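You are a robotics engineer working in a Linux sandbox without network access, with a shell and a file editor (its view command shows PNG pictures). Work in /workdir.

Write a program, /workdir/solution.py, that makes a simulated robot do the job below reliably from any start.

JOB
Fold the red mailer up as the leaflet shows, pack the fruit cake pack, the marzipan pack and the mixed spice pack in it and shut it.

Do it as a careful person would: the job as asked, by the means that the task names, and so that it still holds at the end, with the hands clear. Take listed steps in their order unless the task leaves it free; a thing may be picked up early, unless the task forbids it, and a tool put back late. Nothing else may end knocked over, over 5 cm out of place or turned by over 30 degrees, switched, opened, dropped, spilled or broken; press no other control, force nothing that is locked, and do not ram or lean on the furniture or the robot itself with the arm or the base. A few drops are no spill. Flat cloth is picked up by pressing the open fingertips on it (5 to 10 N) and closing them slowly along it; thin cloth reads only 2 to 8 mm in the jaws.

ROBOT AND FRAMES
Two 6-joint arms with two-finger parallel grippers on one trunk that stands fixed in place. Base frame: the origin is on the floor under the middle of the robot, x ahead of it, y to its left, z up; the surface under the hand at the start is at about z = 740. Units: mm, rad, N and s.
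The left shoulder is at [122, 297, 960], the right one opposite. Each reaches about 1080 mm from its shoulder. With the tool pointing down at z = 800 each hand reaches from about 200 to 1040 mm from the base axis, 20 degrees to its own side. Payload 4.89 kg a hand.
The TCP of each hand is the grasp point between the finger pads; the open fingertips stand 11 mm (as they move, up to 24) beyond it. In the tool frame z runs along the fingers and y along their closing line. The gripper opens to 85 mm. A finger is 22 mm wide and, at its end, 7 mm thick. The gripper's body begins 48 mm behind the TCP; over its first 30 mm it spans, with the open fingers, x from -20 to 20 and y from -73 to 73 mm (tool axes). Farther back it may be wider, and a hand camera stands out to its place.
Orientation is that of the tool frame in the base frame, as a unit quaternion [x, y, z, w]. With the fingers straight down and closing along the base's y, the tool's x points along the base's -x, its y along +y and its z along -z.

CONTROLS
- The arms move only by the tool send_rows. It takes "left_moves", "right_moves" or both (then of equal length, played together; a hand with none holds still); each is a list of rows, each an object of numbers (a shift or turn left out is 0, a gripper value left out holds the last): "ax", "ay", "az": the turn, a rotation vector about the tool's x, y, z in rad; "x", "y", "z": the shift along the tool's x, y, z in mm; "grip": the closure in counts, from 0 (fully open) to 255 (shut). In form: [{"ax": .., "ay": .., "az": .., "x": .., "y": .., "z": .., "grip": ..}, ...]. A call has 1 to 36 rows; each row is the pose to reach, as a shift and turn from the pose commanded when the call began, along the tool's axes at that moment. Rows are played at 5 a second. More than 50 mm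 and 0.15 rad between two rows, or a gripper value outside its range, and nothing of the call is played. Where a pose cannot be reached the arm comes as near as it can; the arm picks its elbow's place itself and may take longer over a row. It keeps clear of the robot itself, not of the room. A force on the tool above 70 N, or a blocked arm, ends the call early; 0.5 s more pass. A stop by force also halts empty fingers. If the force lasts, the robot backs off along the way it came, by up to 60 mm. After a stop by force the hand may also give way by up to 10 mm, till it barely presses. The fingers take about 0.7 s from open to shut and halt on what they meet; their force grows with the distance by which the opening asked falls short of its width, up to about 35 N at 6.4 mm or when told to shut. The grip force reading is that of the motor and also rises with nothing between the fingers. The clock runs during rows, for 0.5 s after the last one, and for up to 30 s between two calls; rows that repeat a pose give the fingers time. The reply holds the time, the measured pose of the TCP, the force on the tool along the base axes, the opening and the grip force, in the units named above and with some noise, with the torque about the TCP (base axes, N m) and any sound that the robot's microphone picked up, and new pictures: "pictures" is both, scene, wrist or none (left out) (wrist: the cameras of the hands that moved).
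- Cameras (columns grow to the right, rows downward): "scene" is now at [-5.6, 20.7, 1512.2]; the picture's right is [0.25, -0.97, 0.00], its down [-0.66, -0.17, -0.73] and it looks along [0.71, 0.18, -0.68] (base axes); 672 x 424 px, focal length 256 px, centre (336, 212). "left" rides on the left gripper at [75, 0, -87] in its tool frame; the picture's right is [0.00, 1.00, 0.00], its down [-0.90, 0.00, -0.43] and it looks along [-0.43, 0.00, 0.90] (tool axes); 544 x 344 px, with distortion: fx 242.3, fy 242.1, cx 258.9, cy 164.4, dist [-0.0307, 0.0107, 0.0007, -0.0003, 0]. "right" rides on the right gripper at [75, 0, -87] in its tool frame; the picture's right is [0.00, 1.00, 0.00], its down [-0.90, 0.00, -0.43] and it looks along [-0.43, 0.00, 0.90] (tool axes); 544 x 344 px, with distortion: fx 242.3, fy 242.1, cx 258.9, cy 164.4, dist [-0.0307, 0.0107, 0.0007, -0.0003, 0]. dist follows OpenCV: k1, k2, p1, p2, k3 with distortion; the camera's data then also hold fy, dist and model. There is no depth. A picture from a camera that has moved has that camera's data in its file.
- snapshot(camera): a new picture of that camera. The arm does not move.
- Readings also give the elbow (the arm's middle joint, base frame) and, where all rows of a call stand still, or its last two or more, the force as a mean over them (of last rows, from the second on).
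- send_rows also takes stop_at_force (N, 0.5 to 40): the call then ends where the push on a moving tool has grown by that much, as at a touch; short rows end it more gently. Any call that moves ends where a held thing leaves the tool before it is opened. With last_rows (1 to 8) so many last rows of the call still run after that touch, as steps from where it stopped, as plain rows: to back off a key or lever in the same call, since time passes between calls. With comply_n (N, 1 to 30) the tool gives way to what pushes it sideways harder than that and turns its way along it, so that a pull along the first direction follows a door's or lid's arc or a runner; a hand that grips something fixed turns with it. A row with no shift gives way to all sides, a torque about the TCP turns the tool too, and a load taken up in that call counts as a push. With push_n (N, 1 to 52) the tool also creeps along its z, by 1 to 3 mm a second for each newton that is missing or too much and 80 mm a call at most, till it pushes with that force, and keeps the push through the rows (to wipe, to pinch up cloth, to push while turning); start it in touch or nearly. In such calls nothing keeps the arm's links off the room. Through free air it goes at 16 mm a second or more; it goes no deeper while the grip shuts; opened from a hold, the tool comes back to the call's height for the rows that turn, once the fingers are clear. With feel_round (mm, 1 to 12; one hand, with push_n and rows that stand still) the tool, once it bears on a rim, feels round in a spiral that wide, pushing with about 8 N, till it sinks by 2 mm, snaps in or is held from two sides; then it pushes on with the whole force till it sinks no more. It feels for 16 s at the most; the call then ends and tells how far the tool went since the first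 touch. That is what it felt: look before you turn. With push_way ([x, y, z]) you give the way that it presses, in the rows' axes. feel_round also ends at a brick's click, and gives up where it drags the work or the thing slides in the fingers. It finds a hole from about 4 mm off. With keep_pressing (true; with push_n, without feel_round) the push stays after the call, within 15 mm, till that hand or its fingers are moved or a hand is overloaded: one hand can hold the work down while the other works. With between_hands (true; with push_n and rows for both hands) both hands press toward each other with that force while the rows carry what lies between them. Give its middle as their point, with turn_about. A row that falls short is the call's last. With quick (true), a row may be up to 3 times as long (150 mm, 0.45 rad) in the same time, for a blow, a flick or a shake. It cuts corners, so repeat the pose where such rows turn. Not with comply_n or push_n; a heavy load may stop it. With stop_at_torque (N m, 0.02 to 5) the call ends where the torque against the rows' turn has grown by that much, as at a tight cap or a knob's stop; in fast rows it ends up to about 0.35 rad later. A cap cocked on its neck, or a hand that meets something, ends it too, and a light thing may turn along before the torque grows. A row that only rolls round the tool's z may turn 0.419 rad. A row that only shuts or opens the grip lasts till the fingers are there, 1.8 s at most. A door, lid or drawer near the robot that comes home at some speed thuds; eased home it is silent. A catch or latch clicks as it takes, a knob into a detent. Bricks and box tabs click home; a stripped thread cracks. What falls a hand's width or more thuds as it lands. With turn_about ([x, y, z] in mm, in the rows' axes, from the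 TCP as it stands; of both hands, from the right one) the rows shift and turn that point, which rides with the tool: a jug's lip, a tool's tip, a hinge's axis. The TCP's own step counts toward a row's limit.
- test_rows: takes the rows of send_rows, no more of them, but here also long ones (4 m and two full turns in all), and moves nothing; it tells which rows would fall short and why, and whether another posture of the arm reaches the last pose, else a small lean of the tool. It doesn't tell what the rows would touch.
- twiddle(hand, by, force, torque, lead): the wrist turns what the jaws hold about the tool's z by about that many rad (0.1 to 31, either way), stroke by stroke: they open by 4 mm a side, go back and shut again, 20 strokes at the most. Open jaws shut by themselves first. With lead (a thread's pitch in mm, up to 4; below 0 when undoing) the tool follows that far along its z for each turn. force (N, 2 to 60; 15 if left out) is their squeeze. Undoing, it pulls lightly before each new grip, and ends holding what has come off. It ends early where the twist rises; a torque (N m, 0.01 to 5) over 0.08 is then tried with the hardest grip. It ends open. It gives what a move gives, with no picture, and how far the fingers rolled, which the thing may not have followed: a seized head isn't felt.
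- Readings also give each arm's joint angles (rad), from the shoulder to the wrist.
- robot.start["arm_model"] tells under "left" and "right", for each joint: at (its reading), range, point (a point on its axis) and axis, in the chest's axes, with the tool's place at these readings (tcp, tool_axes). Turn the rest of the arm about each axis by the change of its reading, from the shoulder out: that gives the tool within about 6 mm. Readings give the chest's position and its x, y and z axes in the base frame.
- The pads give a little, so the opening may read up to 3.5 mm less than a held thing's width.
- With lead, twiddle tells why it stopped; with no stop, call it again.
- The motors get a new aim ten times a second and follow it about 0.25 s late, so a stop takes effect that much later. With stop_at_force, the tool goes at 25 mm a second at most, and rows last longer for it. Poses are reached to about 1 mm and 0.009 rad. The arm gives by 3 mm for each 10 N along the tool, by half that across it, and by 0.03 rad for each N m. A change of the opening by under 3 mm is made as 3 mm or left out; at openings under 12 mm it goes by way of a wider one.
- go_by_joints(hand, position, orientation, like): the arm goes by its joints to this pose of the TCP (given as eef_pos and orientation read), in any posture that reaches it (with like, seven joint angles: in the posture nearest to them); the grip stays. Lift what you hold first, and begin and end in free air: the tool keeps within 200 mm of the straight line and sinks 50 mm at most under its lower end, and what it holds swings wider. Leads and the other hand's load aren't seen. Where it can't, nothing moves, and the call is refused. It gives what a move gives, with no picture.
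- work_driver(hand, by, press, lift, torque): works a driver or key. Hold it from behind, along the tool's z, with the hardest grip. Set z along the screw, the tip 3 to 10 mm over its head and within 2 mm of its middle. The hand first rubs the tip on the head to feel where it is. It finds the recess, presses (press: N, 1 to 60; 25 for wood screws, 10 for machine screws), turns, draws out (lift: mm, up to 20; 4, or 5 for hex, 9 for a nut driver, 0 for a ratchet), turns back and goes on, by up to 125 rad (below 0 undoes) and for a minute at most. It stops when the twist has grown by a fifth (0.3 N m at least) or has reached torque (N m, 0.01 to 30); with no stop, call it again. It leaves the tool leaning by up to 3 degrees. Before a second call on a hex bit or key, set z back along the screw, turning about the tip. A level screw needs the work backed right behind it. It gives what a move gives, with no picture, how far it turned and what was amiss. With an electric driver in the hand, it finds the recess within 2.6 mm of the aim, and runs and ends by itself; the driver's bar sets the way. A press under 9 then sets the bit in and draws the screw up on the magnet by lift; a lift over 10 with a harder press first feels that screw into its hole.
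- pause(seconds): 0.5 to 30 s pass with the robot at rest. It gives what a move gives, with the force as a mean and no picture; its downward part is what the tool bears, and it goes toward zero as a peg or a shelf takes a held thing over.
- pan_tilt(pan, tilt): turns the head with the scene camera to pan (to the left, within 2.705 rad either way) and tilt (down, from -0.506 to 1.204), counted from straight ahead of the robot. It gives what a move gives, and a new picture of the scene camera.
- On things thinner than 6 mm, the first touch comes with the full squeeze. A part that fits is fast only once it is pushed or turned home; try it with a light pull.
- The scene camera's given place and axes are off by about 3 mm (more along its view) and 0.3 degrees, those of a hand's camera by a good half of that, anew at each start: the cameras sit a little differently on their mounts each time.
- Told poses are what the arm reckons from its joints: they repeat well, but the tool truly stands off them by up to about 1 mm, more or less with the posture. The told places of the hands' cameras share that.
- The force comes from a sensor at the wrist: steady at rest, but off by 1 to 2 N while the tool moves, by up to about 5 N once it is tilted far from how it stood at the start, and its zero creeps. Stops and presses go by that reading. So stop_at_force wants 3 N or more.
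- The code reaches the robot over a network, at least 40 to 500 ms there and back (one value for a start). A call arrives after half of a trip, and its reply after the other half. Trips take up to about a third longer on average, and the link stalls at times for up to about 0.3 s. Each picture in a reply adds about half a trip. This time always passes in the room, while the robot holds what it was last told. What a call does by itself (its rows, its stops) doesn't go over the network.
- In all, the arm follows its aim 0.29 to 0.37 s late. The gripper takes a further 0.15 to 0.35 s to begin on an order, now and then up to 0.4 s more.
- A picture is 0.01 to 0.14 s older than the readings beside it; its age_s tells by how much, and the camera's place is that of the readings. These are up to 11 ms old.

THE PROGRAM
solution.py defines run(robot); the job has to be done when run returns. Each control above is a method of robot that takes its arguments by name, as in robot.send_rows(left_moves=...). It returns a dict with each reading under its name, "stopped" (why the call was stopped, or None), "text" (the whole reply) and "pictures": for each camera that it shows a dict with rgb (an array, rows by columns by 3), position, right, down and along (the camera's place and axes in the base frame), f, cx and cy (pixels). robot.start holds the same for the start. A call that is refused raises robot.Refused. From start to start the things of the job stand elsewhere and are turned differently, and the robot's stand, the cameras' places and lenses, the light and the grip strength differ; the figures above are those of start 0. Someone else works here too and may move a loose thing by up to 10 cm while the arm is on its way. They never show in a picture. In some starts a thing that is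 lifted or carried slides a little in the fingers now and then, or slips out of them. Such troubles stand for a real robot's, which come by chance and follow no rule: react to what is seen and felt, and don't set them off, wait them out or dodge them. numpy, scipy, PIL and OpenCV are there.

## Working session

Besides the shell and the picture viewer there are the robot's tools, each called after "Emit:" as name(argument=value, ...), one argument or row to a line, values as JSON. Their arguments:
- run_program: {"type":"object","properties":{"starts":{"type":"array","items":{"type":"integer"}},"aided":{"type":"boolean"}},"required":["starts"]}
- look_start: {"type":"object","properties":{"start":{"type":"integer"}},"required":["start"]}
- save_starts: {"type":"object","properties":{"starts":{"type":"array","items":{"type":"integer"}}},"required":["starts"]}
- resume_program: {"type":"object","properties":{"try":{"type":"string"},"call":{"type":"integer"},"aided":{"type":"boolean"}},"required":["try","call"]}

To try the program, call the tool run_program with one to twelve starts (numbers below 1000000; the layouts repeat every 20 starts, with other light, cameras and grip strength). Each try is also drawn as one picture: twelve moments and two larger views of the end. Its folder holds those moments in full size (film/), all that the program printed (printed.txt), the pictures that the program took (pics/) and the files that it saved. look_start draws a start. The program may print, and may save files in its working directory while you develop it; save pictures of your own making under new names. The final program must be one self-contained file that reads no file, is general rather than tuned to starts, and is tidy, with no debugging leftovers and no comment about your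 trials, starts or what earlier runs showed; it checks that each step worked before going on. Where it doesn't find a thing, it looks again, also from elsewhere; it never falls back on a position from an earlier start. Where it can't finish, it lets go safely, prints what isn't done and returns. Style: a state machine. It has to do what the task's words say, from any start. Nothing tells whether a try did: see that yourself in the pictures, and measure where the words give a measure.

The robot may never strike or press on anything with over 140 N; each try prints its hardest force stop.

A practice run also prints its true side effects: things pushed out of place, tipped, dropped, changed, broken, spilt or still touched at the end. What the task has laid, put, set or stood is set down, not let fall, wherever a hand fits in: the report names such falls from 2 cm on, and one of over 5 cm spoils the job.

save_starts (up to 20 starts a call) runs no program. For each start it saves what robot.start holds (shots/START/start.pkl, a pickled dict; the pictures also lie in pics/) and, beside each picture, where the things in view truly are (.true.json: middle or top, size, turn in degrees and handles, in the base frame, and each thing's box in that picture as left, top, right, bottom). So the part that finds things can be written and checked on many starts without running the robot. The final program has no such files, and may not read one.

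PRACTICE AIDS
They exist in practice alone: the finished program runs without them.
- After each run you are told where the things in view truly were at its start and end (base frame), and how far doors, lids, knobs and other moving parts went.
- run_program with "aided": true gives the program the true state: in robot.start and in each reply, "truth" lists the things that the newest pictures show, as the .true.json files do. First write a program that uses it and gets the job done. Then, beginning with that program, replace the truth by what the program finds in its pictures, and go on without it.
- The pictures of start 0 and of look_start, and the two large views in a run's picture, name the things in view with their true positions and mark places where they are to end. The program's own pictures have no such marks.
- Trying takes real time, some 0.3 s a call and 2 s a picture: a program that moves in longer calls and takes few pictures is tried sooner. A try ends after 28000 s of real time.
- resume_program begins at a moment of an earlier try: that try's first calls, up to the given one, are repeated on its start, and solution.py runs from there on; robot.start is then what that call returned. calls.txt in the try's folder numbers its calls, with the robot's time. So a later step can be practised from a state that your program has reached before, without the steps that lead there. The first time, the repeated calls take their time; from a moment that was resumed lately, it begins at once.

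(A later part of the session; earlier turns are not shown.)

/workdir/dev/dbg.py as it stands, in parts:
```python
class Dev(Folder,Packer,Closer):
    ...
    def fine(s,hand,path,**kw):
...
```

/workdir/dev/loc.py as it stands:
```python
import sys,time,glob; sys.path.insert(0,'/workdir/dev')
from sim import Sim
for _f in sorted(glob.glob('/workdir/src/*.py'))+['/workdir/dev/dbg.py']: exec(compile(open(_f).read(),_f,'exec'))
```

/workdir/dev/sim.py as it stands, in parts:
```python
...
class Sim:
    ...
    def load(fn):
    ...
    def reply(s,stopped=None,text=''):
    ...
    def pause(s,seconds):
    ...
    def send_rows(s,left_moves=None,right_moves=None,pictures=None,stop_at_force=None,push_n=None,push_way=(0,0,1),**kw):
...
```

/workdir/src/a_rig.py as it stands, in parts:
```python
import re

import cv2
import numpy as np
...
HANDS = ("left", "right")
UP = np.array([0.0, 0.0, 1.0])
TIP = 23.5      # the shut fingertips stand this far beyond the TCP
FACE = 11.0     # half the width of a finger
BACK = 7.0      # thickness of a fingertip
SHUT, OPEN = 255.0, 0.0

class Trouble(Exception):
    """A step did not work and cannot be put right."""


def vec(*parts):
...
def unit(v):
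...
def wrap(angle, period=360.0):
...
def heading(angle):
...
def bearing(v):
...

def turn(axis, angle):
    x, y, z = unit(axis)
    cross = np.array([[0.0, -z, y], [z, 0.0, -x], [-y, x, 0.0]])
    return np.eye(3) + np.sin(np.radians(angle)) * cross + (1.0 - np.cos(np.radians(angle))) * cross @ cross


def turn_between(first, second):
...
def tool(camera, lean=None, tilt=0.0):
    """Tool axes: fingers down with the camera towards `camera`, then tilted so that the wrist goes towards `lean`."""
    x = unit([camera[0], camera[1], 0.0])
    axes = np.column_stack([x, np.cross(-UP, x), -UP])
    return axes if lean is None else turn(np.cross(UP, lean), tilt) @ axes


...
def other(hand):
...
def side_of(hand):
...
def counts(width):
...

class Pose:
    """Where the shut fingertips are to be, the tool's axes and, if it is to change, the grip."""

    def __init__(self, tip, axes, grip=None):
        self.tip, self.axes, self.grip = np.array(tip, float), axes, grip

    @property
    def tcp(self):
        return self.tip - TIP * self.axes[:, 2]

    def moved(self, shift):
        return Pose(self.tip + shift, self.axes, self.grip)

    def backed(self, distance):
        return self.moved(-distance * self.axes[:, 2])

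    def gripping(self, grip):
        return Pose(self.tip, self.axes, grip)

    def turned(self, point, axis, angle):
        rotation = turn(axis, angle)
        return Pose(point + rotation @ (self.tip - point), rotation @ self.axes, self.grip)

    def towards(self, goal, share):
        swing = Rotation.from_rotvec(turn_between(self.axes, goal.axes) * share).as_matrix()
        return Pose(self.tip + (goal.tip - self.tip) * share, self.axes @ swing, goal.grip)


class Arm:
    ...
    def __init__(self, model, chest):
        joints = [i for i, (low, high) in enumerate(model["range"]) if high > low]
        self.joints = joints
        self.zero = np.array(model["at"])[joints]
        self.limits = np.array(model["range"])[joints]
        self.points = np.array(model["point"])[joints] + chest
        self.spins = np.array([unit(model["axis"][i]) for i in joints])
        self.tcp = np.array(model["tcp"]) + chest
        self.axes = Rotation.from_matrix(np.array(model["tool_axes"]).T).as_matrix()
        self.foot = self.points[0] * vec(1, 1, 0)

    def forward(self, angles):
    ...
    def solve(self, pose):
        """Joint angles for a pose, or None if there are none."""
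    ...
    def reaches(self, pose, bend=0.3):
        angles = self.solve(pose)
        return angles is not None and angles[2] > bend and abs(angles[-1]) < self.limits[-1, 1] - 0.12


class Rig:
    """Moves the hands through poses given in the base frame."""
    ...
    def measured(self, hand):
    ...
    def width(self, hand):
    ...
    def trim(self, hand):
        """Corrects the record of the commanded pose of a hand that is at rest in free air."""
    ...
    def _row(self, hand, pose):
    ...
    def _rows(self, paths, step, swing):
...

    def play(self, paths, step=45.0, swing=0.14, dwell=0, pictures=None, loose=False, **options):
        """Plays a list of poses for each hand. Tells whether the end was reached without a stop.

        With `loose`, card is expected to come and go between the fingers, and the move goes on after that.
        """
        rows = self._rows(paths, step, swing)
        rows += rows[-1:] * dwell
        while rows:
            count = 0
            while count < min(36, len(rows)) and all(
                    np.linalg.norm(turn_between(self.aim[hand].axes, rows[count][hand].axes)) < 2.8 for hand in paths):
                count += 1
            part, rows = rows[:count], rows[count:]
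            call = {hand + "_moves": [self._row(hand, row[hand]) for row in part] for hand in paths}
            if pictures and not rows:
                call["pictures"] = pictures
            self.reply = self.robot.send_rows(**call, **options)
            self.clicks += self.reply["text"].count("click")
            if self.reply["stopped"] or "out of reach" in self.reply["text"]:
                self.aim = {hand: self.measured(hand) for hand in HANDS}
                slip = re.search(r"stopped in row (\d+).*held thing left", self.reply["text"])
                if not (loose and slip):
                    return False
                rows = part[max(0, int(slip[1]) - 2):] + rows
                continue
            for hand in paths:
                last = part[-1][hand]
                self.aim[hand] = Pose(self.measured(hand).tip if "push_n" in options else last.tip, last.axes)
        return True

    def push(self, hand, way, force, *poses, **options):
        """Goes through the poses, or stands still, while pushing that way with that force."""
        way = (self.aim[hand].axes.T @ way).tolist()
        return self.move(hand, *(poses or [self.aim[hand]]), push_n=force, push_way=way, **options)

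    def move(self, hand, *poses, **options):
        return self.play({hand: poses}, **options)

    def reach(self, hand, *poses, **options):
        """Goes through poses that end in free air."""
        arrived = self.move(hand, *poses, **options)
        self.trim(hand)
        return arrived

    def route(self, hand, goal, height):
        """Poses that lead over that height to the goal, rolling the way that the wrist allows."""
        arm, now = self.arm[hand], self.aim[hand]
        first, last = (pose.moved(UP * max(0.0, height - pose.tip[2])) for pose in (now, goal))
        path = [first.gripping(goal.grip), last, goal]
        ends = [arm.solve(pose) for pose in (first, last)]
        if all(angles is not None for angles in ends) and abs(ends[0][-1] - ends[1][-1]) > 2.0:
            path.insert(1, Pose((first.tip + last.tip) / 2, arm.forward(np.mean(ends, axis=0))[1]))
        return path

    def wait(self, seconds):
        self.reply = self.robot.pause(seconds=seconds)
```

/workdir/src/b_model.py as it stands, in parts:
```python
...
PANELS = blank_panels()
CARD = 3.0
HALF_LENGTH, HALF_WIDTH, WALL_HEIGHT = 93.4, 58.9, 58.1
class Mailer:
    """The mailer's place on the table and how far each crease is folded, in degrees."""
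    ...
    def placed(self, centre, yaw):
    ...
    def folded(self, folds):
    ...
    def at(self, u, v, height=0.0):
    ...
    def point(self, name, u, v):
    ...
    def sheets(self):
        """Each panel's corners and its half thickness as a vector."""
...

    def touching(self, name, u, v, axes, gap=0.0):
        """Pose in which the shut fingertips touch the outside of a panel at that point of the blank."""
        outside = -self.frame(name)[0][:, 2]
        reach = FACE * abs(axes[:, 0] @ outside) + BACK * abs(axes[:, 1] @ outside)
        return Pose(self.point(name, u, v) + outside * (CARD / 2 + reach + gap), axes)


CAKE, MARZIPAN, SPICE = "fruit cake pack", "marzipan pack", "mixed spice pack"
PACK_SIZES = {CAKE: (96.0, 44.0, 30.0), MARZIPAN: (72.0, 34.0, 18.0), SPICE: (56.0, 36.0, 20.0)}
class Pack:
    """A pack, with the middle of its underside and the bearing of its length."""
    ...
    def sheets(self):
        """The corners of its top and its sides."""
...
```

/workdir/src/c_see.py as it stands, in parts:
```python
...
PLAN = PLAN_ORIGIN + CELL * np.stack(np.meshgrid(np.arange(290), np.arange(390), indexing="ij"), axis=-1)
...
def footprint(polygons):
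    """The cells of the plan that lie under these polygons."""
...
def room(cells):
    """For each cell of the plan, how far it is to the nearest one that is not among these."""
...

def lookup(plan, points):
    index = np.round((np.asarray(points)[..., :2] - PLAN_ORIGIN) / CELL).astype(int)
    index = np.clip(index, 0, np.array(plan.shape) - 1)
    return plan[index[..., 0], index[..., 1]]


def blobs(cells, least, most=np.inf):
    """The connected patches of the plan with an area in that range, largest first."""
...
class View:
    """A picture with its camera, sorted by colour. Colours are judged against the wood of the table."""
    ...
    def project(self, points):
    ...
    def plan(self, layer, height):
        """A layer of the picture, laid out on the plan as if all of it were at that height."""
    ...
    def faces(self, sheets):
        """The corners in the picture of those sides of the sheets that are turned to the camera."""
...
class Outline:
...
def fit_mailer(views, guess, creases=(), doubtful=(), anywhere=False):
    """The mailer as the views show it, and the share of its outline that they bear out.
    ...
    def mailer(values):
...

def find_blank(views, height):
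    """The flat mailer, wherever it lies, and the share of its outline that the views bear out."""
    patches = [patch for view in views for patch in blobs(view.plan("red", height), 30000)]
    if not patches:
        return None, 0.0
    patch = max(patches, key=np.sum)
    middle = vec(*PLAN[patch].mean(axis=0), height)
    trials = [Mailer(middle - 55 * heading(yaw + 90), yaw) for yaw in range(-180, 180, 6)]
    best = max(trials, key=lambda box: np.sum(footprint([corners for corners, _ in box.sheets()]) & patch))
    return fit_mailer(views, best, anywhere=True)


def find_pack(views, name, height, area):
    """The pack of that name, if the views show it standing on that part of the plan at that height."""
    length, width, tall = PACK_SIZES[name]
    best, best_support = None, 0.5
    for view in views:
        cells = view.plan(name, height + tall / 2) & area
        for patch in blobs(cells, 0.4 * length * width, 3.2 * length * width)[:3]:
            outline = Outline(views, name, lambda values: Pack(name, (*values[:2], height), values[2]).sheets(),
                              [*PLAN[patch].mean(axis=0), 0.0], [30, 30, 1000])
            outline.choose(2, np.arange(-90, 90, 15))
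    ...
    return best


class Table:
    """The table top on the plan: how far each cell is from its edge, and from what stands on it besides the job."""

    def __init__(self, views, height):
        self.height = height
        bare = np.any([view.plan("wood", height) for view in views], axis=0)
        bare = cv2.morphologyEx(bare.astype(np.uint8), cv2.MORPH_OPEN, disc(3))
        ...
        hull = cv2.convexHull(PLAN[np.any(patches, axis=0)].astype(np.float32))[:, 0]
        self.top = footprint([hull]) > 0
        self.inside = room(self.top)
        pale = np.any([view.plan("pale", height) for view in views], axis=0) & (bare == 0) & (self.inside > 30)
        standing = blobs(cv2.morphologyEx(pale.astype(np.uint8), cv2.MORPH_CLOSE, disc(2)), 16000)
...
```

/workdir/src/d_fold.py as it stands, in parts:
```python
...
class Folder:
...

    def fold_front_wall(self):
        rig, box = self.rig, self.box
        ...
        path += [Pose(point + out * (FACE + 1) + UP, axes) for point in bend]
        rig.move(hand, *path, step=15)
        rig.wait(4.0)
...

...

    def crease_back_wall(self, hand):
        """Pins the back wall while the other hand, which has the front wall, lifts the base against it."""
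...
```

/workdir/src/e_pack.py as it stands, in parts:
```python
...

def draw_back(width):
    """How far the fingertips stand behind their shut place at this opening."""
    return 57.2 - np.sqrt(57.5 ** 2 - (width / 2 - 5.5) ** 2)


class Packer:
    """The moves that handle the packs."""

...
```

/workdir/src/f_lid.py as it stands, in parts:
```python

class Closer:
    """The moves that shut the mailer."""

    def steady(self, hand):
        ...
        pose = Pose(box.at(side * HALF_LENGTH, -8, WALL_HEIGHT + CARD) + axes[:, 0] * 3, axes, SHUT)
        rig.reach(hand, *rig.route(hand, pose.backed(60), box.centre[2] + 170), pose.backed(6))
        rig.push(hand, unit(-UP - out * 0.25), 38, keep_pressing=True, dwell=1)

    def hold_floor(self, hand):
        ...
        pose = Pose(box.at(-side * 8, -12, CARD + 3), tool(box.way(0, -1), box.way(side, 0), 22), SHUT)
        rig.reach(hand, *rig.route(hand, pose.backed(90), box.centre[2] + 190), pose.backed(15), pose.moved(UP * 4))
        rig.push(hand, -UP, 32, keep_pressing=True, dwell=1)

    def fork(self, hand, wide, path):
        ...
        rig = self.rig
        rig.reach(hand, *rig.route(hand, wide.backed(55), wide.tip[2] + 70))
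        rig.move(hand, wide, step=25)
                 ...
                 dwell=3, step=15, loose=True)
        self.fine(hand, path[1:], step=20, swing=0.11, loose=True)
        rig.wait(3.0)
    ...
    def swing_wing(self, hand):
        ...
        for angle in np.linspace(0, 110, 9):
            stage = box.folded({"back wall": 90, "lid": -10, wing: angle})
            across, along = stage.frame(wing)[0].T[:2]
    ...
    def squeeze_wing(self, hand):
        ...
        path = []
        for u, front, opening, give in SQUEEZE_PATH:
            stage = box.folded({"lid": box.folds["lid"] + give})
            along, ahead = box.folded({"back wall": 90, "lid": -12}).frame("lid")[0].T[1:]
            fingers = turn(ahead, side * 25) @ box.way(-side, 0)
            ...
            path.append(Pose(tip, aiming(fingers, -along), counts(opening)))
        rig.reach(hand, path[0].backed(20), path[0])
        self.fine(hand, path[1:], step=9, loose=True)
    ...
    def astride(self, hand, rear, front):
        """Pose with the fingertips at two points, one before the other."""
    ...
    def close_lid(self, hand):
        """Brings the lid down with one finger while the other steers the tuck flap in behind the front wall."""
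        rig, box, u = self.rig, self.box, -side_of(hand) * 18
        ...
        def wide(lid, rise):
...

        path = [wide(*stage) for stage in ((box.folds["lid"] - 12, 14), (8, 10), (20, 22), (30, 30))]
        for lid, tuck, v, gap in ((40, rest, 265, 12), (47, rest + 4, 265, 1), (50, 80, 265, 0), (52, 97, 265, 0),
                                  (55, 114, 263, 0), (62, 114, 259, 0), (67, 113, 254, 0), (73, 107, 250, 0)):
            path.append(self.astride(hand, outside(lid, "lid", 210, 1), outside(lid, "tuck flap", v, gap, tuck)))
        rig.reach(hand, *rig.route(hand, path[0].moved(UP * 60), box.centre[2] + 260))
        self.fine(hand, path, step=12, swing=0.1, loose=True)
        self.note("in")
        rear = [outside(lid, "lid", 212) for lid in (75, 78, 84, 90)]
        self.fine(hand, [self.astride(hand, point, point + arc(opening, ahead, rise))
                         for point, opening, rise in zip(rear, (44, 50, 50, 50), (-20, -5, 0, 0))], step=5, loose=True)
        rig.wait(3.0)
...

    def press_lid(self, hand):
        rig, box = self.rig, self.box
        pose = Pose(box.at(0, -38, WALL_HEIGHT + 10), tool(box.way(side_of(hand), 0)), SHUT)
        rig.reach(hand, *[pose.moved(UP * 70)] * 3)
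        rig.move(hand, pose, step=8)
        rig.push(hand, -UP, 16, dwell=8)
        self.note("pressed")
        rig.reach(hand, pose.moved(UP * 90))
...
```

View /workdir/m.png

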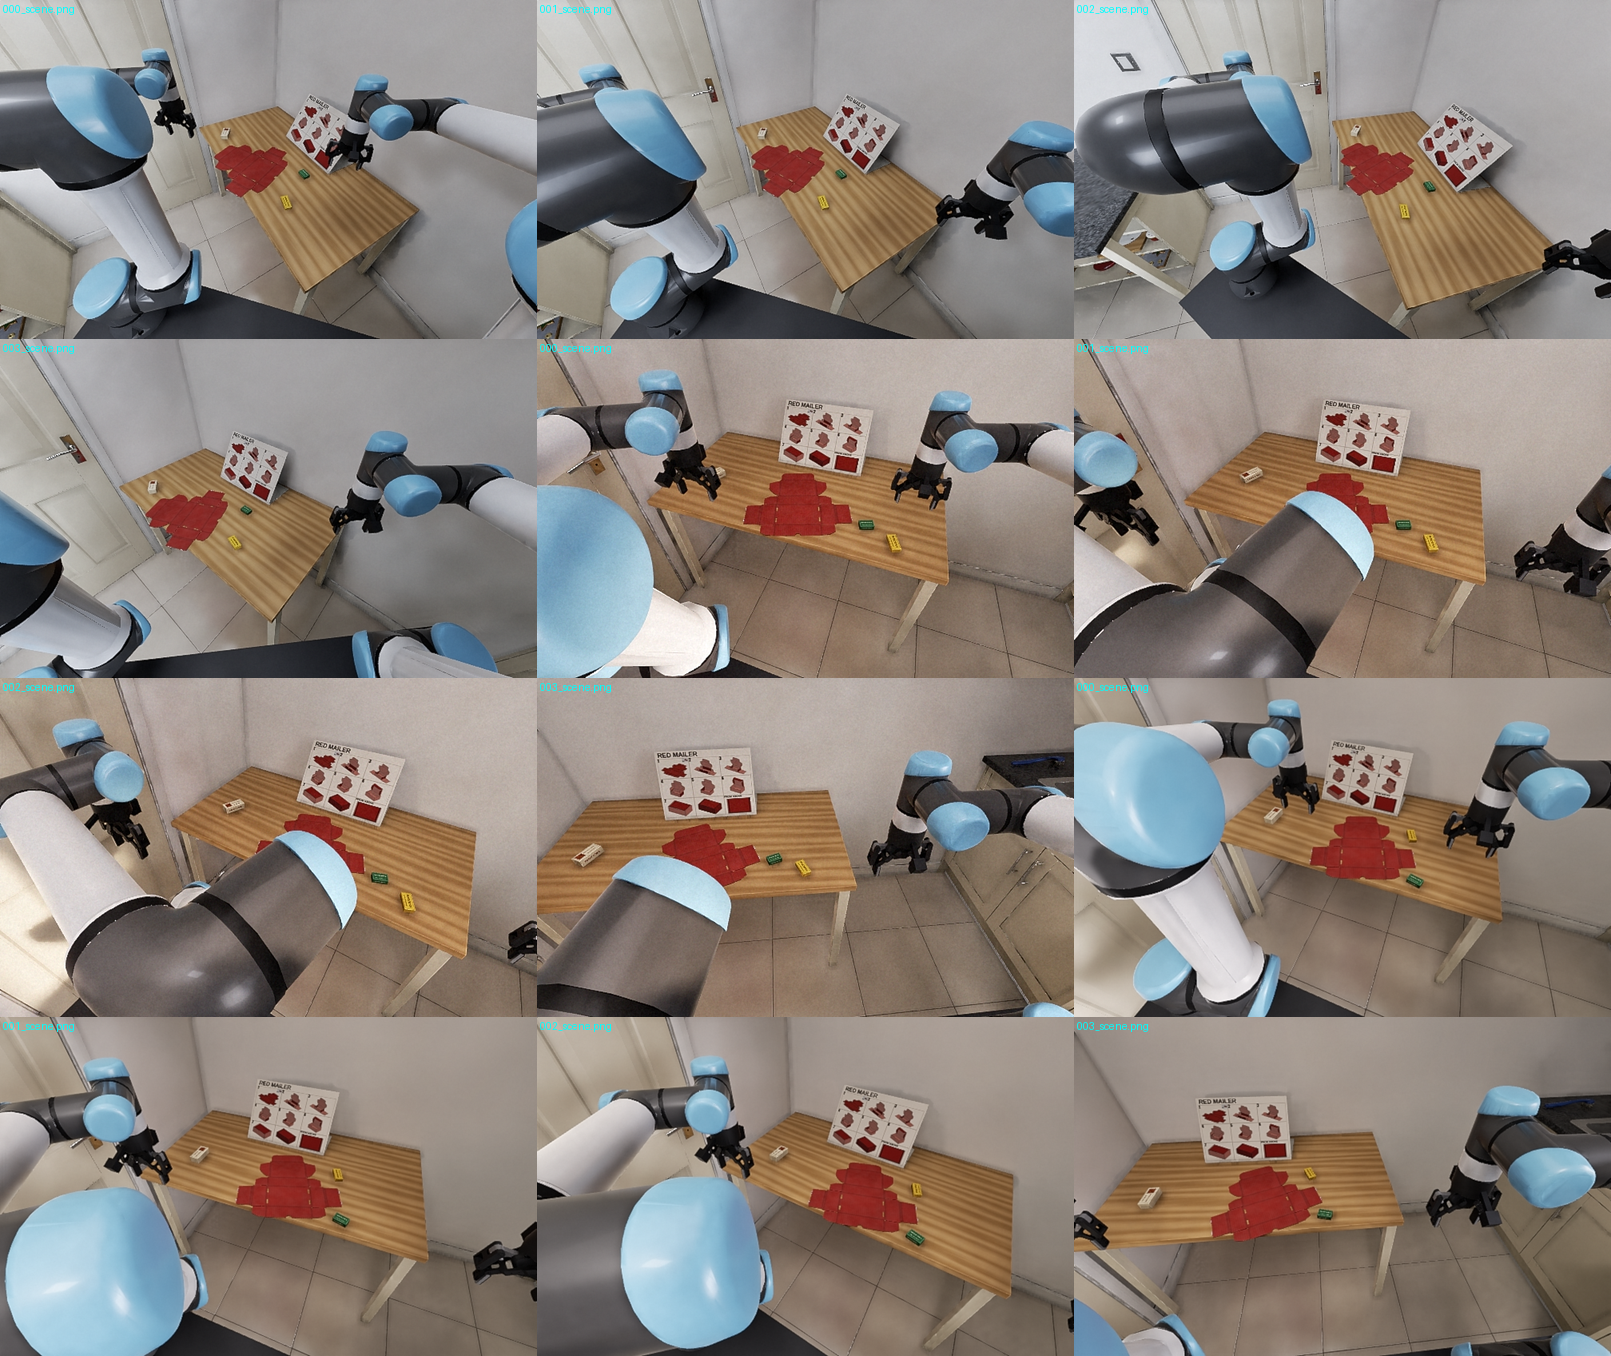

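```bash
cd /workdir; ls runs/048_start9/pics/*.png | xargs -n1 basename | tr '\n' ' '; cat runs/048_start9/pics/$(ls runs/048_start9/pics | grep left.json | head -1); cat > dev/look.py <<'EOF'
exec(open('/workdir/dev/loc.py').read()); import json,os
np.set_printoptions(precision=1,suppress=True,linewidth=200)
def picture(fn):
    d=json.load(open(fn[:-4]+'.json')); d['rgb']=cv2.imread(fn)[...,::-1].copy(); return d
def draw(pic,view,things,crop=None,scale=1.5):
    im=cv2.resize(pic['rgb'][...,::-1],None,fx=scale,fy=scale,interpolation=cv2.INTER_CUBIC)
    for t,col in things:
        sh=t.sheets(); px=view.faces(sh)
        for p in np.split(px,np.cumsum([len(c) for c,_ in sh])[:-1]): cv2.polylines(im,[np.round(((np.clip(p,-3000,3000)+.5)*scale-.5)*16).astype('i4')],True,col,1,cv2.LINE_AA,4)
    if crop:
        c=(view.project(things[0][0].at(0,10,50))*scale).astype(int); im=cv2.copyMakeBorder(im,*[800]*4,0); c=np.clip(c,-400,1400)+800
        im=im[c[1]-crop[1]//2:c[1]+crop[1]//2,c[0]-crop[0]//2:c[0]+crop[0]//2]
    return im
def sheet(ims,fn,cols=3):
    H=max(i.shape[0] for i in ims); W=max(i.shape[1] for i in ims); ims=[cv2.copyMakeBorder(i,0,H-i.shape[0],0,W-i.shape[1],0) for i in ims]; ims+=[ims[0]*0]*(-len(ims)%cols)
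    cv2.imwrite(fn,np.vstack([np.hstack(ims[i:i+cols]) for i in range(0,len(ims),cols)]))
EOF
```

```text
300_left.png 300_right.png 300_scene.png 301_left.png 301_right.png 301_scene.png 302_right.png 307_right.png 307_scene.png 313_right.png 313_scene.png 314_right.png 319_right.png 319_scene.png 326_left.png 332_left.png 332_scene.png 336_left.png 336_scene.png 368_left.png 368_right.png 368_scene.png {"position": [650.5, 387.2, 1091.5], "right": [-0.9824, -0.1869, 0.003], "down": [-0.1816, 0.95, -0.2539], "along": [0.0446, -0.25, -0.9672], "f": 242.3, "cx": 258.9, "cy": 164.4, "fy": 242.1, "dist": [-0.0307, 0.0107, 0.0007, -0.0003, 0], "model": "radial", "age_s": 0.048}
```

```bash
cd /workdir; cat > dev/v2.py <<'EOF'
exec(open('dev/look.py').read())
P='runs/048_start9/pics/'; F={k:90. for k in PANELS if k!='base'}; ims=[]
for n,guess,cr,db in((301,Mailer((700,160,740),-75,F|{'lid':-15,'tuck flap':60}),['lid','tuck flap'],['left lid wing','right lid wing']),(368,Mailer((715,175,740),-75,F),[],['lid'])):
    pics=[picture(f'{P}{n}_{c}.png') for c in('left','right','scene')]; V=[View(p) for p in pics]; t=time.time()
    b,q=fit_mailer(V,guess,cr,db); print(b.centre,round(b.yaw,1),{k:round(b.folds[k]) for k in cr+db},round(q,2),round(time.time()-t,2))
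    ims+=[draw(p,v,[(b,(0,255,0))],scale=1) for p,v in zip(pics,V)]
ims+=[cv2.imread(P+f) for f in('307_right.png','332_left.png','326_left.png')]
sheet(ims,'m.png')
EOF
python3 dev/v2.py
```

```text
[693.4 165.5 740. ] -71.2 {'lid': -25, 'tuck flap': 63, 'left lid wing': 83, 'right lid wing': 85} 0.96 0.24
[723.1 181.4 740. ] -71.1 {'lid': 85} 0.98 0.17
```

View /workdir/m.png

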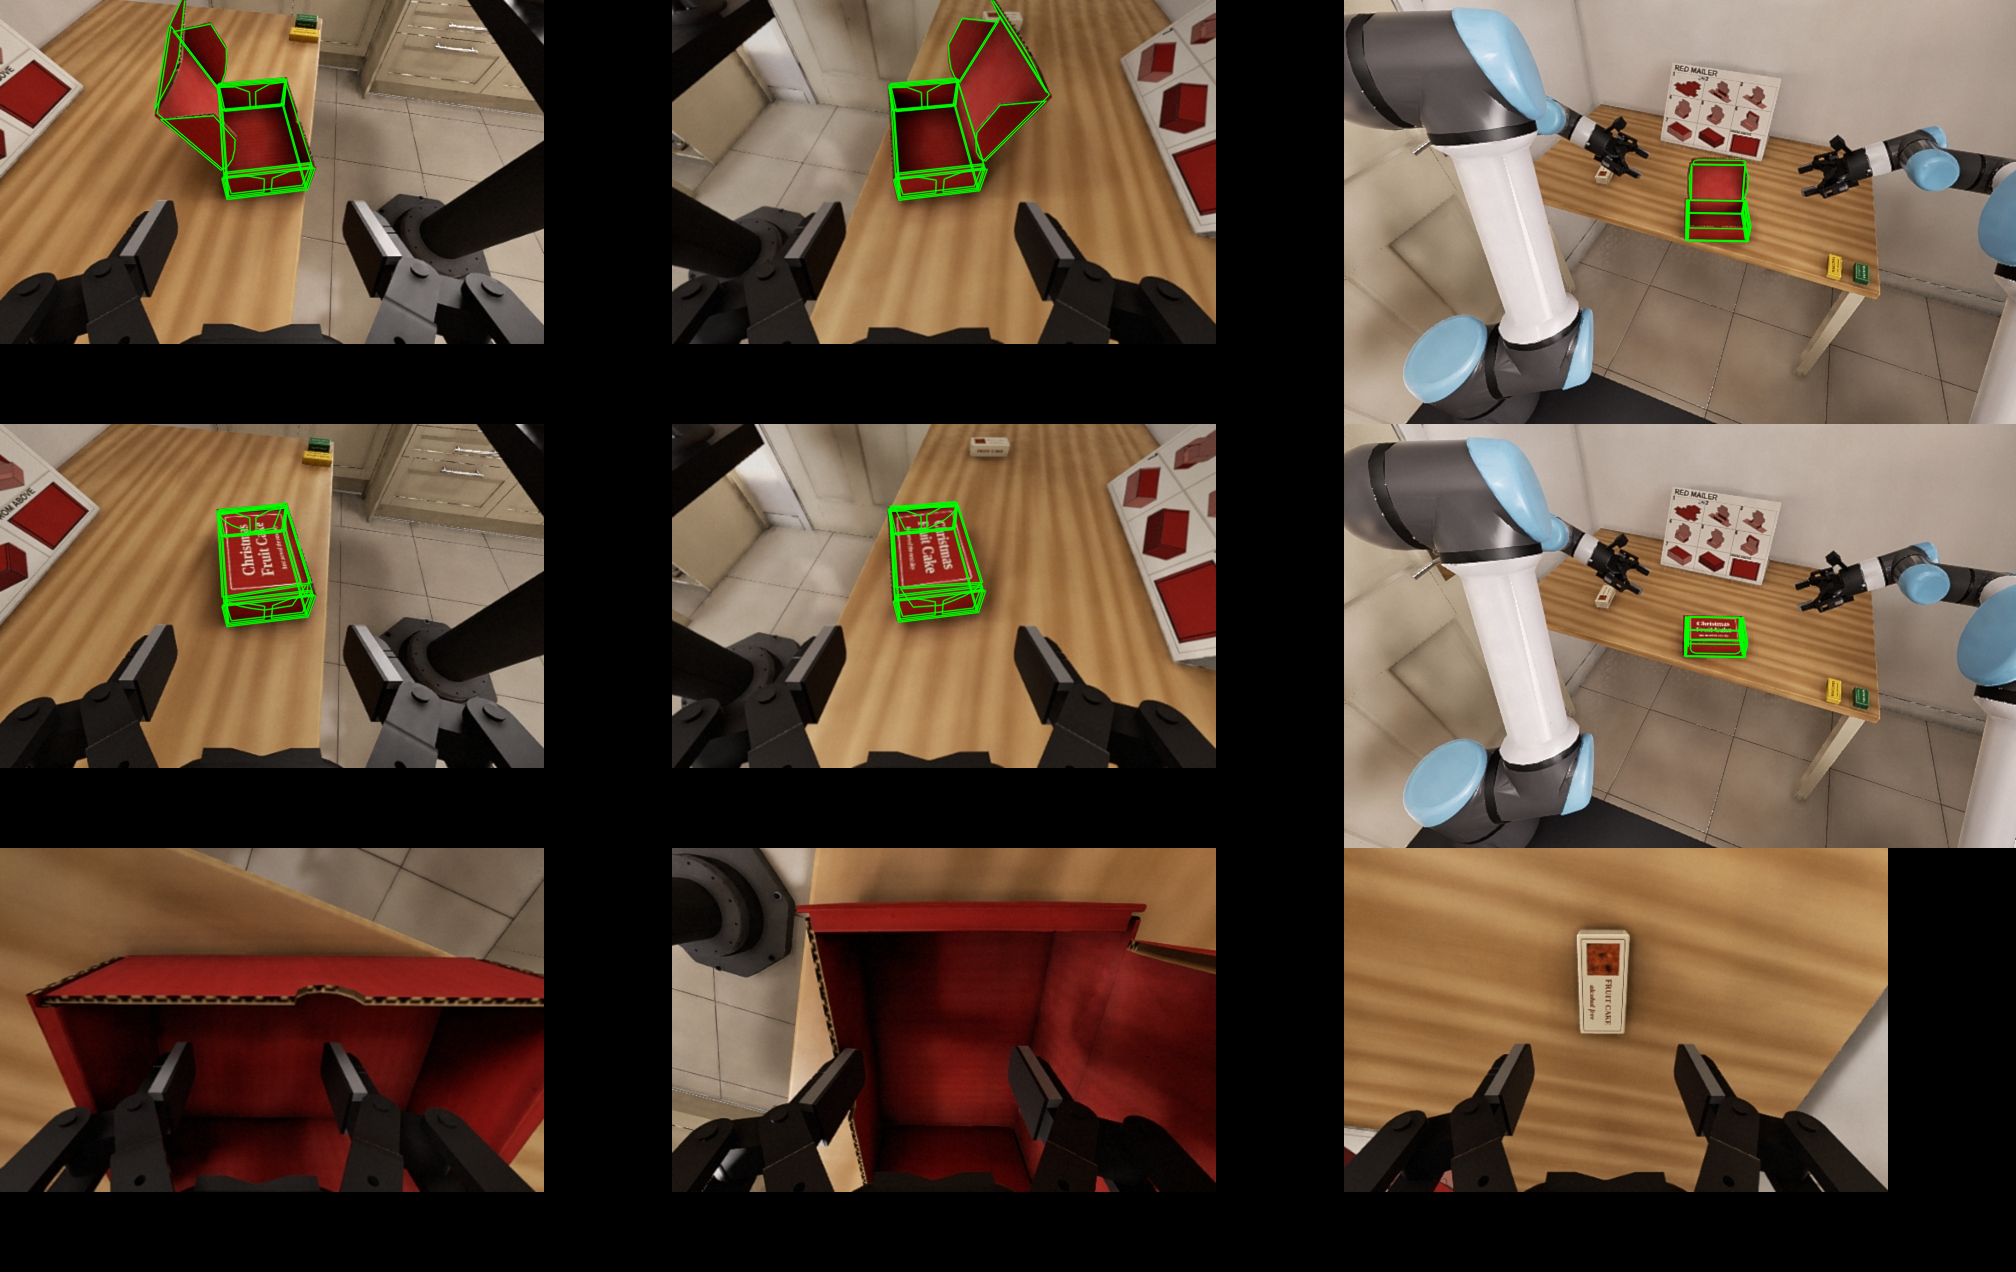

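```bash
cd /workdir; grep -v '^\[\.[0-9]' runs/041_start9/printed.txt | cut -c1-230 | head -40; echo; cat runs/044_start9/printed.txt | cut -c1-200 | head -30; python3 - <<'EOF'
import pickle
st=pickle.load(open('shots/9/start.pkl','rb')); print(st['arm_model']['left']['range'], [k for k in st if not k.startswith(('left','right'))]); print(st['text'][-400:])
EOF
```

```text
[0] 112 [690, 160, 742] 165.0  front=86 Rfre=-19 F [0 2 0] [0 2 2] 
[lifted] 143 [676, 109, 800] 166.0 83 back=83 front=36 Lfre=-19 F [ 4  1 -1] [-5  3 30] 
[set down] 151 [690, 159, 741] 165.0  back=38 front=90 F [0 0 4] [-1  3  2] 
[creased] 153 [690, 159, 742] 165.0  front=77 F [0 0 0] [-1  3  2] 
[over] 173 [691, 160, 741] 165.0  back=140 Lbe=-12 lid=-53 Rbe=-12 F [-6  2 33] [ -6 -10  14] 
[back] 186 [691, 160, 742] 165.0  back=74 lid=-27 Rbe=-1 F [0 1 0] [-1  2  1] 
True
[moved] 208 [691, 159, 741] -79.0  Lbe=-1 F [-1  1 -1] [-1  2  2] 
[ears] 269 [692, 160, 741] -79.0  back=63 front=64 Lbe=93 Lfre=94 Rbe=91 Rfre=91 F [-1  2 -1] [-4  2 25] 
[set] 284 [693, 159, 741] -79.0  Linner=20 F [0 0 0] [-5  0 25] 
[set] 318 [693, 160, 741] -79.0  Louter=50 Rinner=21 F [-6  4 27] [0 0 1] 
[x] 332 [694, 160, 741] -79.0  Router=53 F [-5  3 26] [0 2 1] 
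[free] 334 [693, 160, 741] -79.0   F [-1  2 -1] [-1  2  1] 
[ear held] 342 [695, 158, 742] -79.0  Lbe=90 F [0 0 0] [-1  2  2] 
[ear pulled] 345 [697, 158, 742] -77.0  back=92 Louter=47 F [-5  2 20] [-1  2  2] 
[front squared] 352 [700, 158, 742] -76.0  front=92 F [-1  3 13] [-4 -1  2] 
[tapped] 353  front=78 F [-1  3 14] [0 2 2] 
[up] 358 [699, 158, 742] -77.0  Rinner=26 Router=90 Rtop=3 F [-1  2 13] [0 1 2] 
[pinched 18.9] 364 [699, 157, 741] -77.0  Lbe=88 Rinner=124 Rtop=39 F [-1  3 15] [-4  7 13] 
[eased 13.1 12.1] 368 [699, 158, 742] -77.0  Rtop=49 F [-2  4 15] [ 0 -4  2] 
[pressed 11.5 756.7] 370 [699, 158, 741] -76.0  Rinner=122 Rtop=55 F [ 1  4 13] [-4 -9 44] 
[x] 372  Rtop=58 F [-2  4 14] [ 1 -8 14] 
[rel] 375 [696, 161, 742] -75.0  Lbe=91 Rinner=119 Rtop=60 F [-1  1 -1] [2 3 9] 
[up] 380 [697, 161, 742] -75.0  Linner=32 Louter=85 Ltop=6 F [-2  2 -1] [ 2  2 17] 
[pinched 9.3] 388 [696, 161, 741] -76.0  Lfre=90 Linner=111 Louter=90 Ltop=69 Rinner=117 Rtop=62 F [-3  0  2] [ 0  2 14] 
[eased 9.3 3.8] 391 [697, 161, 742] -76.0   F [-1  1 -2] [ 1  2 13] 
[pressed 9.6 751.4] 393 [696, 161, 741] -76.0  Linner=96 Ltop=85 F [-5  2 44] [ 2  5 15] ['heard: click, click']
[x] 395  Linner=94 Ltop=87 Rinner=115 Rtop=65 F [-1  2 16] [ 0  3 13] 
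[x] 406 [816, 15, 984] -169.0 82 front=88 Ltop=85 Rinner=120 Rtop=59 F [-1  2 -1] [0 2 1] 

[rel] 422 [694, 161, 742] -79.0  back=88 front=91 Lbe=93 Lfre=93 Linner=21 Louter=50 Rbe=90 Rfre=90 Rinner=89 Router=90 Rtop=91 F [0 1 0] [1 2 5] 
[rolled] 433 [691, 161, 741] -79.0  Lbe=90 Linner=61 Louter=90 Ltop=99 F [-1 -4 12] [ 2  2 14] 
[pinched 21.1] 436  Lfre=90 Linner=64 Ltop=97 F [-1 -8 14] [ 2  2 14] 
[pressed 23.0 762.5] 440 [690, 161, 741] -79.0  Linner=73 Ltop=89 F [-2  1 40] [ 1  2 14] 
[pressed 20.8 753.7] 442  Linner=91 Ltop=77 F [-3  3 52] [ 2  3 12] 
[pressed 20.5 753.1] 444   F [-2  3 50] [ 3  2 17] 
[pressed 19.8 753.0] 446   F [-4  6 53] [ 2  1 17] 
[pinched 18.2] 449  Linner=95 F [ 2 -8 24] [-3  1 15] 
[pressed 9.6 753.2] 455 [691, 160, 741] -79.0  Linner=86 Ltop=94 F [-5  2 25] [-1  2 15] 
True
[x] 457 [692, 160, 742] -79.0   F [-7  1 17] [-6  0 15] 
[x] 463 [690, 160, 741] -79.0  lid=-28 F [-2  2 -2] [-1  2  1] 
[x] 468   F [-1  1  0] [-1  2  3] 
[[-2.96706, 2.96706], [-1.65806, 1.95477], [0.0, 0.0], [0.03491, 2.86234], [-1.15192, 4.76475], [-2.96706, 2.96706], [-3.05433, 3.05433]] ['stopped', 'text', 'time_s', 'chest position', 'chest axes', 'head pan, tilt', 'pictures', 'arm_model']
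ght_orientation: [0.002, 1.0, -0.001, 0.0]
right_ft_force: [0.0, 0.0, 0.0]
right_ft_torque: [0.0, 0.0, 0.0]
right_gripper_width: 85.1
right_finger_force: 0.1
right_joint angles: [0.424, 0.311, 0.0, 1.532, 1.841, 1.573, 0.428]
right_elbow: [175.0, -360.0, 1365.0]
chest position: [-0.0, -0.1, 960.1]
chest axes: [[1.0, -0.0004, 0.0], [0.0004, 1.0, 0.0], [0.0, 0.0, 1.0]]
head pan, tilt: [0.351, 0.784]
```

```bash
cd /workdir; cp -r src src_old; python3 - <<'EOF'
import re
s=open('src/a_rig.py').read()
s=s.replace('''import re

import cv2''','''"""Folds the red mailer, packs the three packs in it and shuts it.

Card springs back, so each crease is folded well past its angle while the other hand holds the mailer down.
The mailer is found by fitting a model of its panels to the pictures, before and after every step.
"""
import re
from collections import Counter

import cv2''')
s=s.replace('''TIP = 23.5 ''','''TABLE = 740.0
TIP = 23.5 ''')
s=s.replace('''class Trouble(Exception):
    """A step did not work and cannot be put right."""
''','''class Setback(Exception):
    """A step went wrong and has to be begun again."""


class Trouble(Exception):
    """The job cannot be finished."""
''')
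s=s.replace('''def turn(axis, angle):''','''def level(v):
    return unit([v[0], v[1], 0.0])


def turn(axis, angle):''')
s=s.replace("x = unit([camera[0], camera[1], 0.0])","x = level(camera)")
s=s.replace('''class Pose:''','''def draw_back(width):
    """How far the fingertips stand behind their shut place at this opening."""
    return 57.2 - np.sqrt(57.5 ** 2 - (width / 2 - 5.5) ** 2)


class Pose:''')
s=s.replace('''        self.joints = joints
''','')
s=s.replace('''    def moved(self, shift):''','''    @property
    def wrist(self):
        return self.tip - 300 * self.axes[:, 2]

    def moved(self, shift):''')
s=s.replace('''        angles = self.solve(pose)
        return angles is not None and angles[2] > bend and abs(angles[-1]) < self.limits[-1, 1] - 0.12
''','''        """Tells whether the arm takes this pose with its elbow still bent and its wrist clear of its own foot."""
        if not 330 < np.linalg.norm((pose.wrist - self.foot)[:2]) < 1050:
            return False
        angles = self.solve(pose)
        return angles is not None and angles[2] > bend and abs(angles[-1]) < self.limits[-1, 1] - 0.12

    def raised(self, pose, height):
        """The pose lifted to that height, and drawn towards the foot as far as the arm's length demands."""
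        pose = pose.moved(UP * max(0.0, height - pose.tip[2]))
        options = (pose.moved(level(self.foot - pose.tip) * back) for back in range(0, 200, 25))
        return next((option for option in options if self.reaches(option, 0.25)), pose)
''')
a=s.index('    def play('); b=s.index('    def push(')
s=s[:a]+'''    def play(self, paths, step=45.0, swing=0.14, dwell=0, pictures=None, loose=False, **options):
        """Plays a list of poses for each hand. Tells whether the end was reached without the touch that was asked for.

        With `loose`, card is expected to come and go between the fingers, and the move goes on after that.
        """
        rows = self._rows(paths, step, swing)
        rows += rows[-1:] * dwell
        slips = 0
        while rows:
            count = 1
            while count < min(36, len(rows)) and all(
                    np.linalg.norm(turn_between(self.aim[hand].axes, rows[count][hand].axes)) < 2.8 for hand in paths):
                count += 1
            part, rows = rows[:count], rows[count:]
            call = {hand + "_moves": [self._row(hand, row[hand]) for row in part] for hand in paths}
            if pictures and not rows:
                call["pictures"] = pictures
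            self.reply = self.robot.send_rows(**call, **options)
            text = self.reply["text"]
            self.clicks += text.count("click")
            if self.reply["stopped"]:
                self.aim = {hand: self.measured(hand) for hand in HANDS}
                slip = re.search(r"stopped in row (\\d+).*held thing left", text)
                if slip and loose and slips < 8:
                    rows, slips = part[max(0, int(slip[1]) - 2):] + rows, slips + 1
                    continue
                if "stop_at_force" in options and not slip:
                    return False
                raise Setback(self.reply["stopped"])
            for hand in paths:
                last, now = part[-1][hand], self.measured(hand)
                self.aim[hand] = Pose(now.tip if "push_n" in options else last.tip, last.axes)
                if f"{hand} hand out of reach" in text and np.linalg.norm(now.tip - self.aim[hand].tip) > 8:
                    self.aim[hand] = now
                    raise Setback(f"the {hand} hand fell short")
        return True

'''+s[b:]
a=s.index('    def reach(self')
s=s[:a]+'''    def reach(self, hand, *poses, **options):
        """Goes through poses that end in free air."""
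        self.move(hand, *poses, **options)
        self.trim(hand)

    def route(self, hand, goal, height):
        """Poses that lead to the goal at that height over the table, rolling the way that the wrist allows."""
        arm = self.arm[hand]
        first, last = (arm.raised(pose, TABLE + height) for pose in (self.aim[hand], goal))
        start, end = arm.solve(first), arm.solve(last)
        between = []
        if start is not None and end is not None and abs(end[-1] - start[-1]) > 2.0:
            between = [Pose(first.towards(last, share).tip, arm.forward(start + (end - start) * share)[1])
                       for share in (1 / 3, 2 / 3)]
        return [first.gripping(goal.grip), *between, last, goal]

    def wait(self, seconds):
        self.reply = self.robot.pause(seconds=seconds)
'''
open('src/a_rig.py','w').write(s)

s=open('src/b_model.py').read()
s=s.replace('''    def touching(self''','''    def corners(self):
        return [corners for corners, _ in self.sheets()]

    def local(self, point):
        return (self.axes.T @ (point - self.centre))[:2]

    def touching(self''')
open('src/b_model.py','w').write(s)

s=open('src/c_see.py').read()
s=s.replace("footprint([corners for corners, _ in box.sheets()])","footprint(box.corners())")
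s=s.replace('def find_blank(views, height):','def find_blank(views):').replace('blobs(view.plan("red", height), 30000)','blobs(view.plan("red", TABLE), 30000)').replace("middle = vec(*PLAN[patch].mean(axis=0), height)","middle = vec(*PLAN[patch].mean(axis=0), TABLE)")
s=s.replace('''    def __init__(self, views, height):
        self.height = height
''','''    def __init__(self, views):
''').replace('view.plan("wood", height)','view.plan("wood", TABLE)').replace('view.plan("pale", height)','view.plan("pale", TABLE)')
s=s.replace('''        self.top = footprint([hull]) > 0
        self.inside = room(self.top)''','''        self.inside = room(footprint([hull]))''')
s=s.replace('''def lookup(plan''','''def distance_to(point):
    return np.linalg.norm(PLAN - point[:2], axis=-1)


def lookup(plan''')
s=s.replace('def find_pack(views, name, height, area):','def find_pack(views, name, area, height=TABLE):')
open('src/c_see.py','w').write(s)
EOF
cat > src/d_cell.py <<'EOF'


FRONT_FACING = -79.0    # the mailer's yaw at which both arms get at it alike
LID_TO_RIGHT = 165.0    # its yaw while the back wall is folded


def own_side(hand):
    return heading(FRONT_FACING) * side_of(hand)


def leaning(way, tilt):
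    """Tool axes that lean out that way, with the camera on the upper side."""
    return tool(-way, way, tilt)


def arc(length, out, angle):
    return length * (out * np.cos(np.radians(angle)) + UP * np.sin(np.radians(angle)))


class Workplace:
    """What is known of the table and the things on it, and the looks that keep it up to date."""

    def __init__(self, robot):
        self.rig = Rig(robot)
        self.table = self.box = self.spot = self.held = None
        self.packs = {}
        self.springy = []    # creases that have been bent and are not locked
        self.expected = {}   # creases that are being worked, with the angles at which they should come to rest

    def suits(self, hand, pose, bend=0.3):
        """Tells whether the arm reaches this pose and keeps off the leaflet in it."""
        return lookup(self.table.clear, pose.wrist) > 110 and self.rig.arm[hand].reaches(pose, bend)

    def lookout(self, hand, distance=200.0):
        """Pose from which the hand's camera has the whole mailer in view."""
        home = level(self.rig.arm[hand].foot - self.box.centre)
        for tilt in (60, 45, 30):
            for share in np.linspace(0.0, 1.0, 7):
                out = unit(own_side(hand) * (1 - share) + home * share)
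                pose = Pose(self.box.centre + out * distance * tilt / 60 + UP * (140 + distance - tilt),
                            leaning(out, tilt), OPEN)
                if self.suits(hand, pose, 0.5):
                    return pose
        return self.resting(hand)

    def resting(self, hand):
        return Pose(self.rig.arm[hand].foot + vec(430, 60 * side_of(hand), TABLE + 260), tool(vec(-1, 0, 0)))

    def make_way(self, hand):
        if np.linalg.norm(self.rig.aim[hand].tip - self.resting(hand).tip) > 20:
            self.rig.reach(hand, *self.rig.route(hand, self.resting(hand), 230))

    def views(self, reply=None):
        return [View(picture) for picture in (reply or self.rig.reply)["pictures"].values()]

    def look(self, poses, height=200.0, pictures="both"):
        """Takes each of these hands to its pose, and gives the views from there."""
        rig = self.rig
        rig.play({hand: rig.route(hand, pose, height) for hand, pose in poses.items()}, dwell=2, pictures=pictures)
        for hand in poses:
            rig.trim(hand)
        return self.views()

    def measure(self, views, anywhere=False):
        """Fits the mailer to the views. Tells whether they bear the fit out."""
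        box, support = fit_mailer(views, self.box.folded(self.expected), self.springy, list(self.expected), anywhere)
        if support < 0.7:
            return False
        self.box, self.springy, self.expected = box, list(dict.fromkeys([*self.springy, *self.expected])), {}
        return True

    def observe(self, hands=HANDS):
        """Measures the mailer's place and creases anew, from farther back if need be."""
        for distance in (200.0, 290.0):
            views = self.look({hand: self.lookout(hand, distance) for hand in hands})
            if self.measure(views) or self.measure(views, anywhere=True):
                return views
        raise Setback("the mailer is not made out")

    def spot_pack(self, name, views, near=None):
        """Looks for a pack on the table, near a point if one is given. Tells whether it is found."""
        area = (self.table.inside > 0) & (self.table.clear > 0)
        pack = find_pack(views, name, area if near is None else area & (distance_to(near) < 170))
        if pack is not None:
            self.packs[name] = pack
        return pack is not None

    def search(self, name):
        """Looks over the table for a pack, from one place after another."""
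        self.packs.pop(name, None)
        for hand, x, y in (("left", 700, 600), ("right", 620, -120), ("left", 760, 250), ("left", 560, 100),
                           ("left", 860, 500), ("right", 800, -200)):
            home = level(self.rig.arm[hand].foot - vec(x, y, 0))
            pose = Pose((x, y, TABLE + 280), tool(home, home, 10), OPEN)
            if self.suits(hand, pose):
                self.make_way(other(hand))
                if self.spot_pack(name, self.look({hand: pose}, 280)):
                    return
        raise Trouble(f"the {name} is nowhere to be seen")
EOF
cat > src/e_fold.py <<'EOF'


# Angle of the back wall, and how far from its crease the finger bears.
BACK_PATH = ((26, 180), (48, 172), (62, 150), (74, 105), (86, 60), (98, 46), (112, 46), (126, 46), (140, 46), (153, 46))
# Angle of an ear, how far its wall gives, and the tilt and swing of the tool.
EAR_PATH = ((0, 0, 45, 0), (25, 5, 45, 0), (50, 8, 45, 0), (75, 8, 42, 5), (100, 4, 38, 10), (120, -3, 34, 15),
            (140, -7, 30, 20), (158, -9, 28, 22))
# Distances of the inner and the outer pad from the middle of the mailer, and their height.
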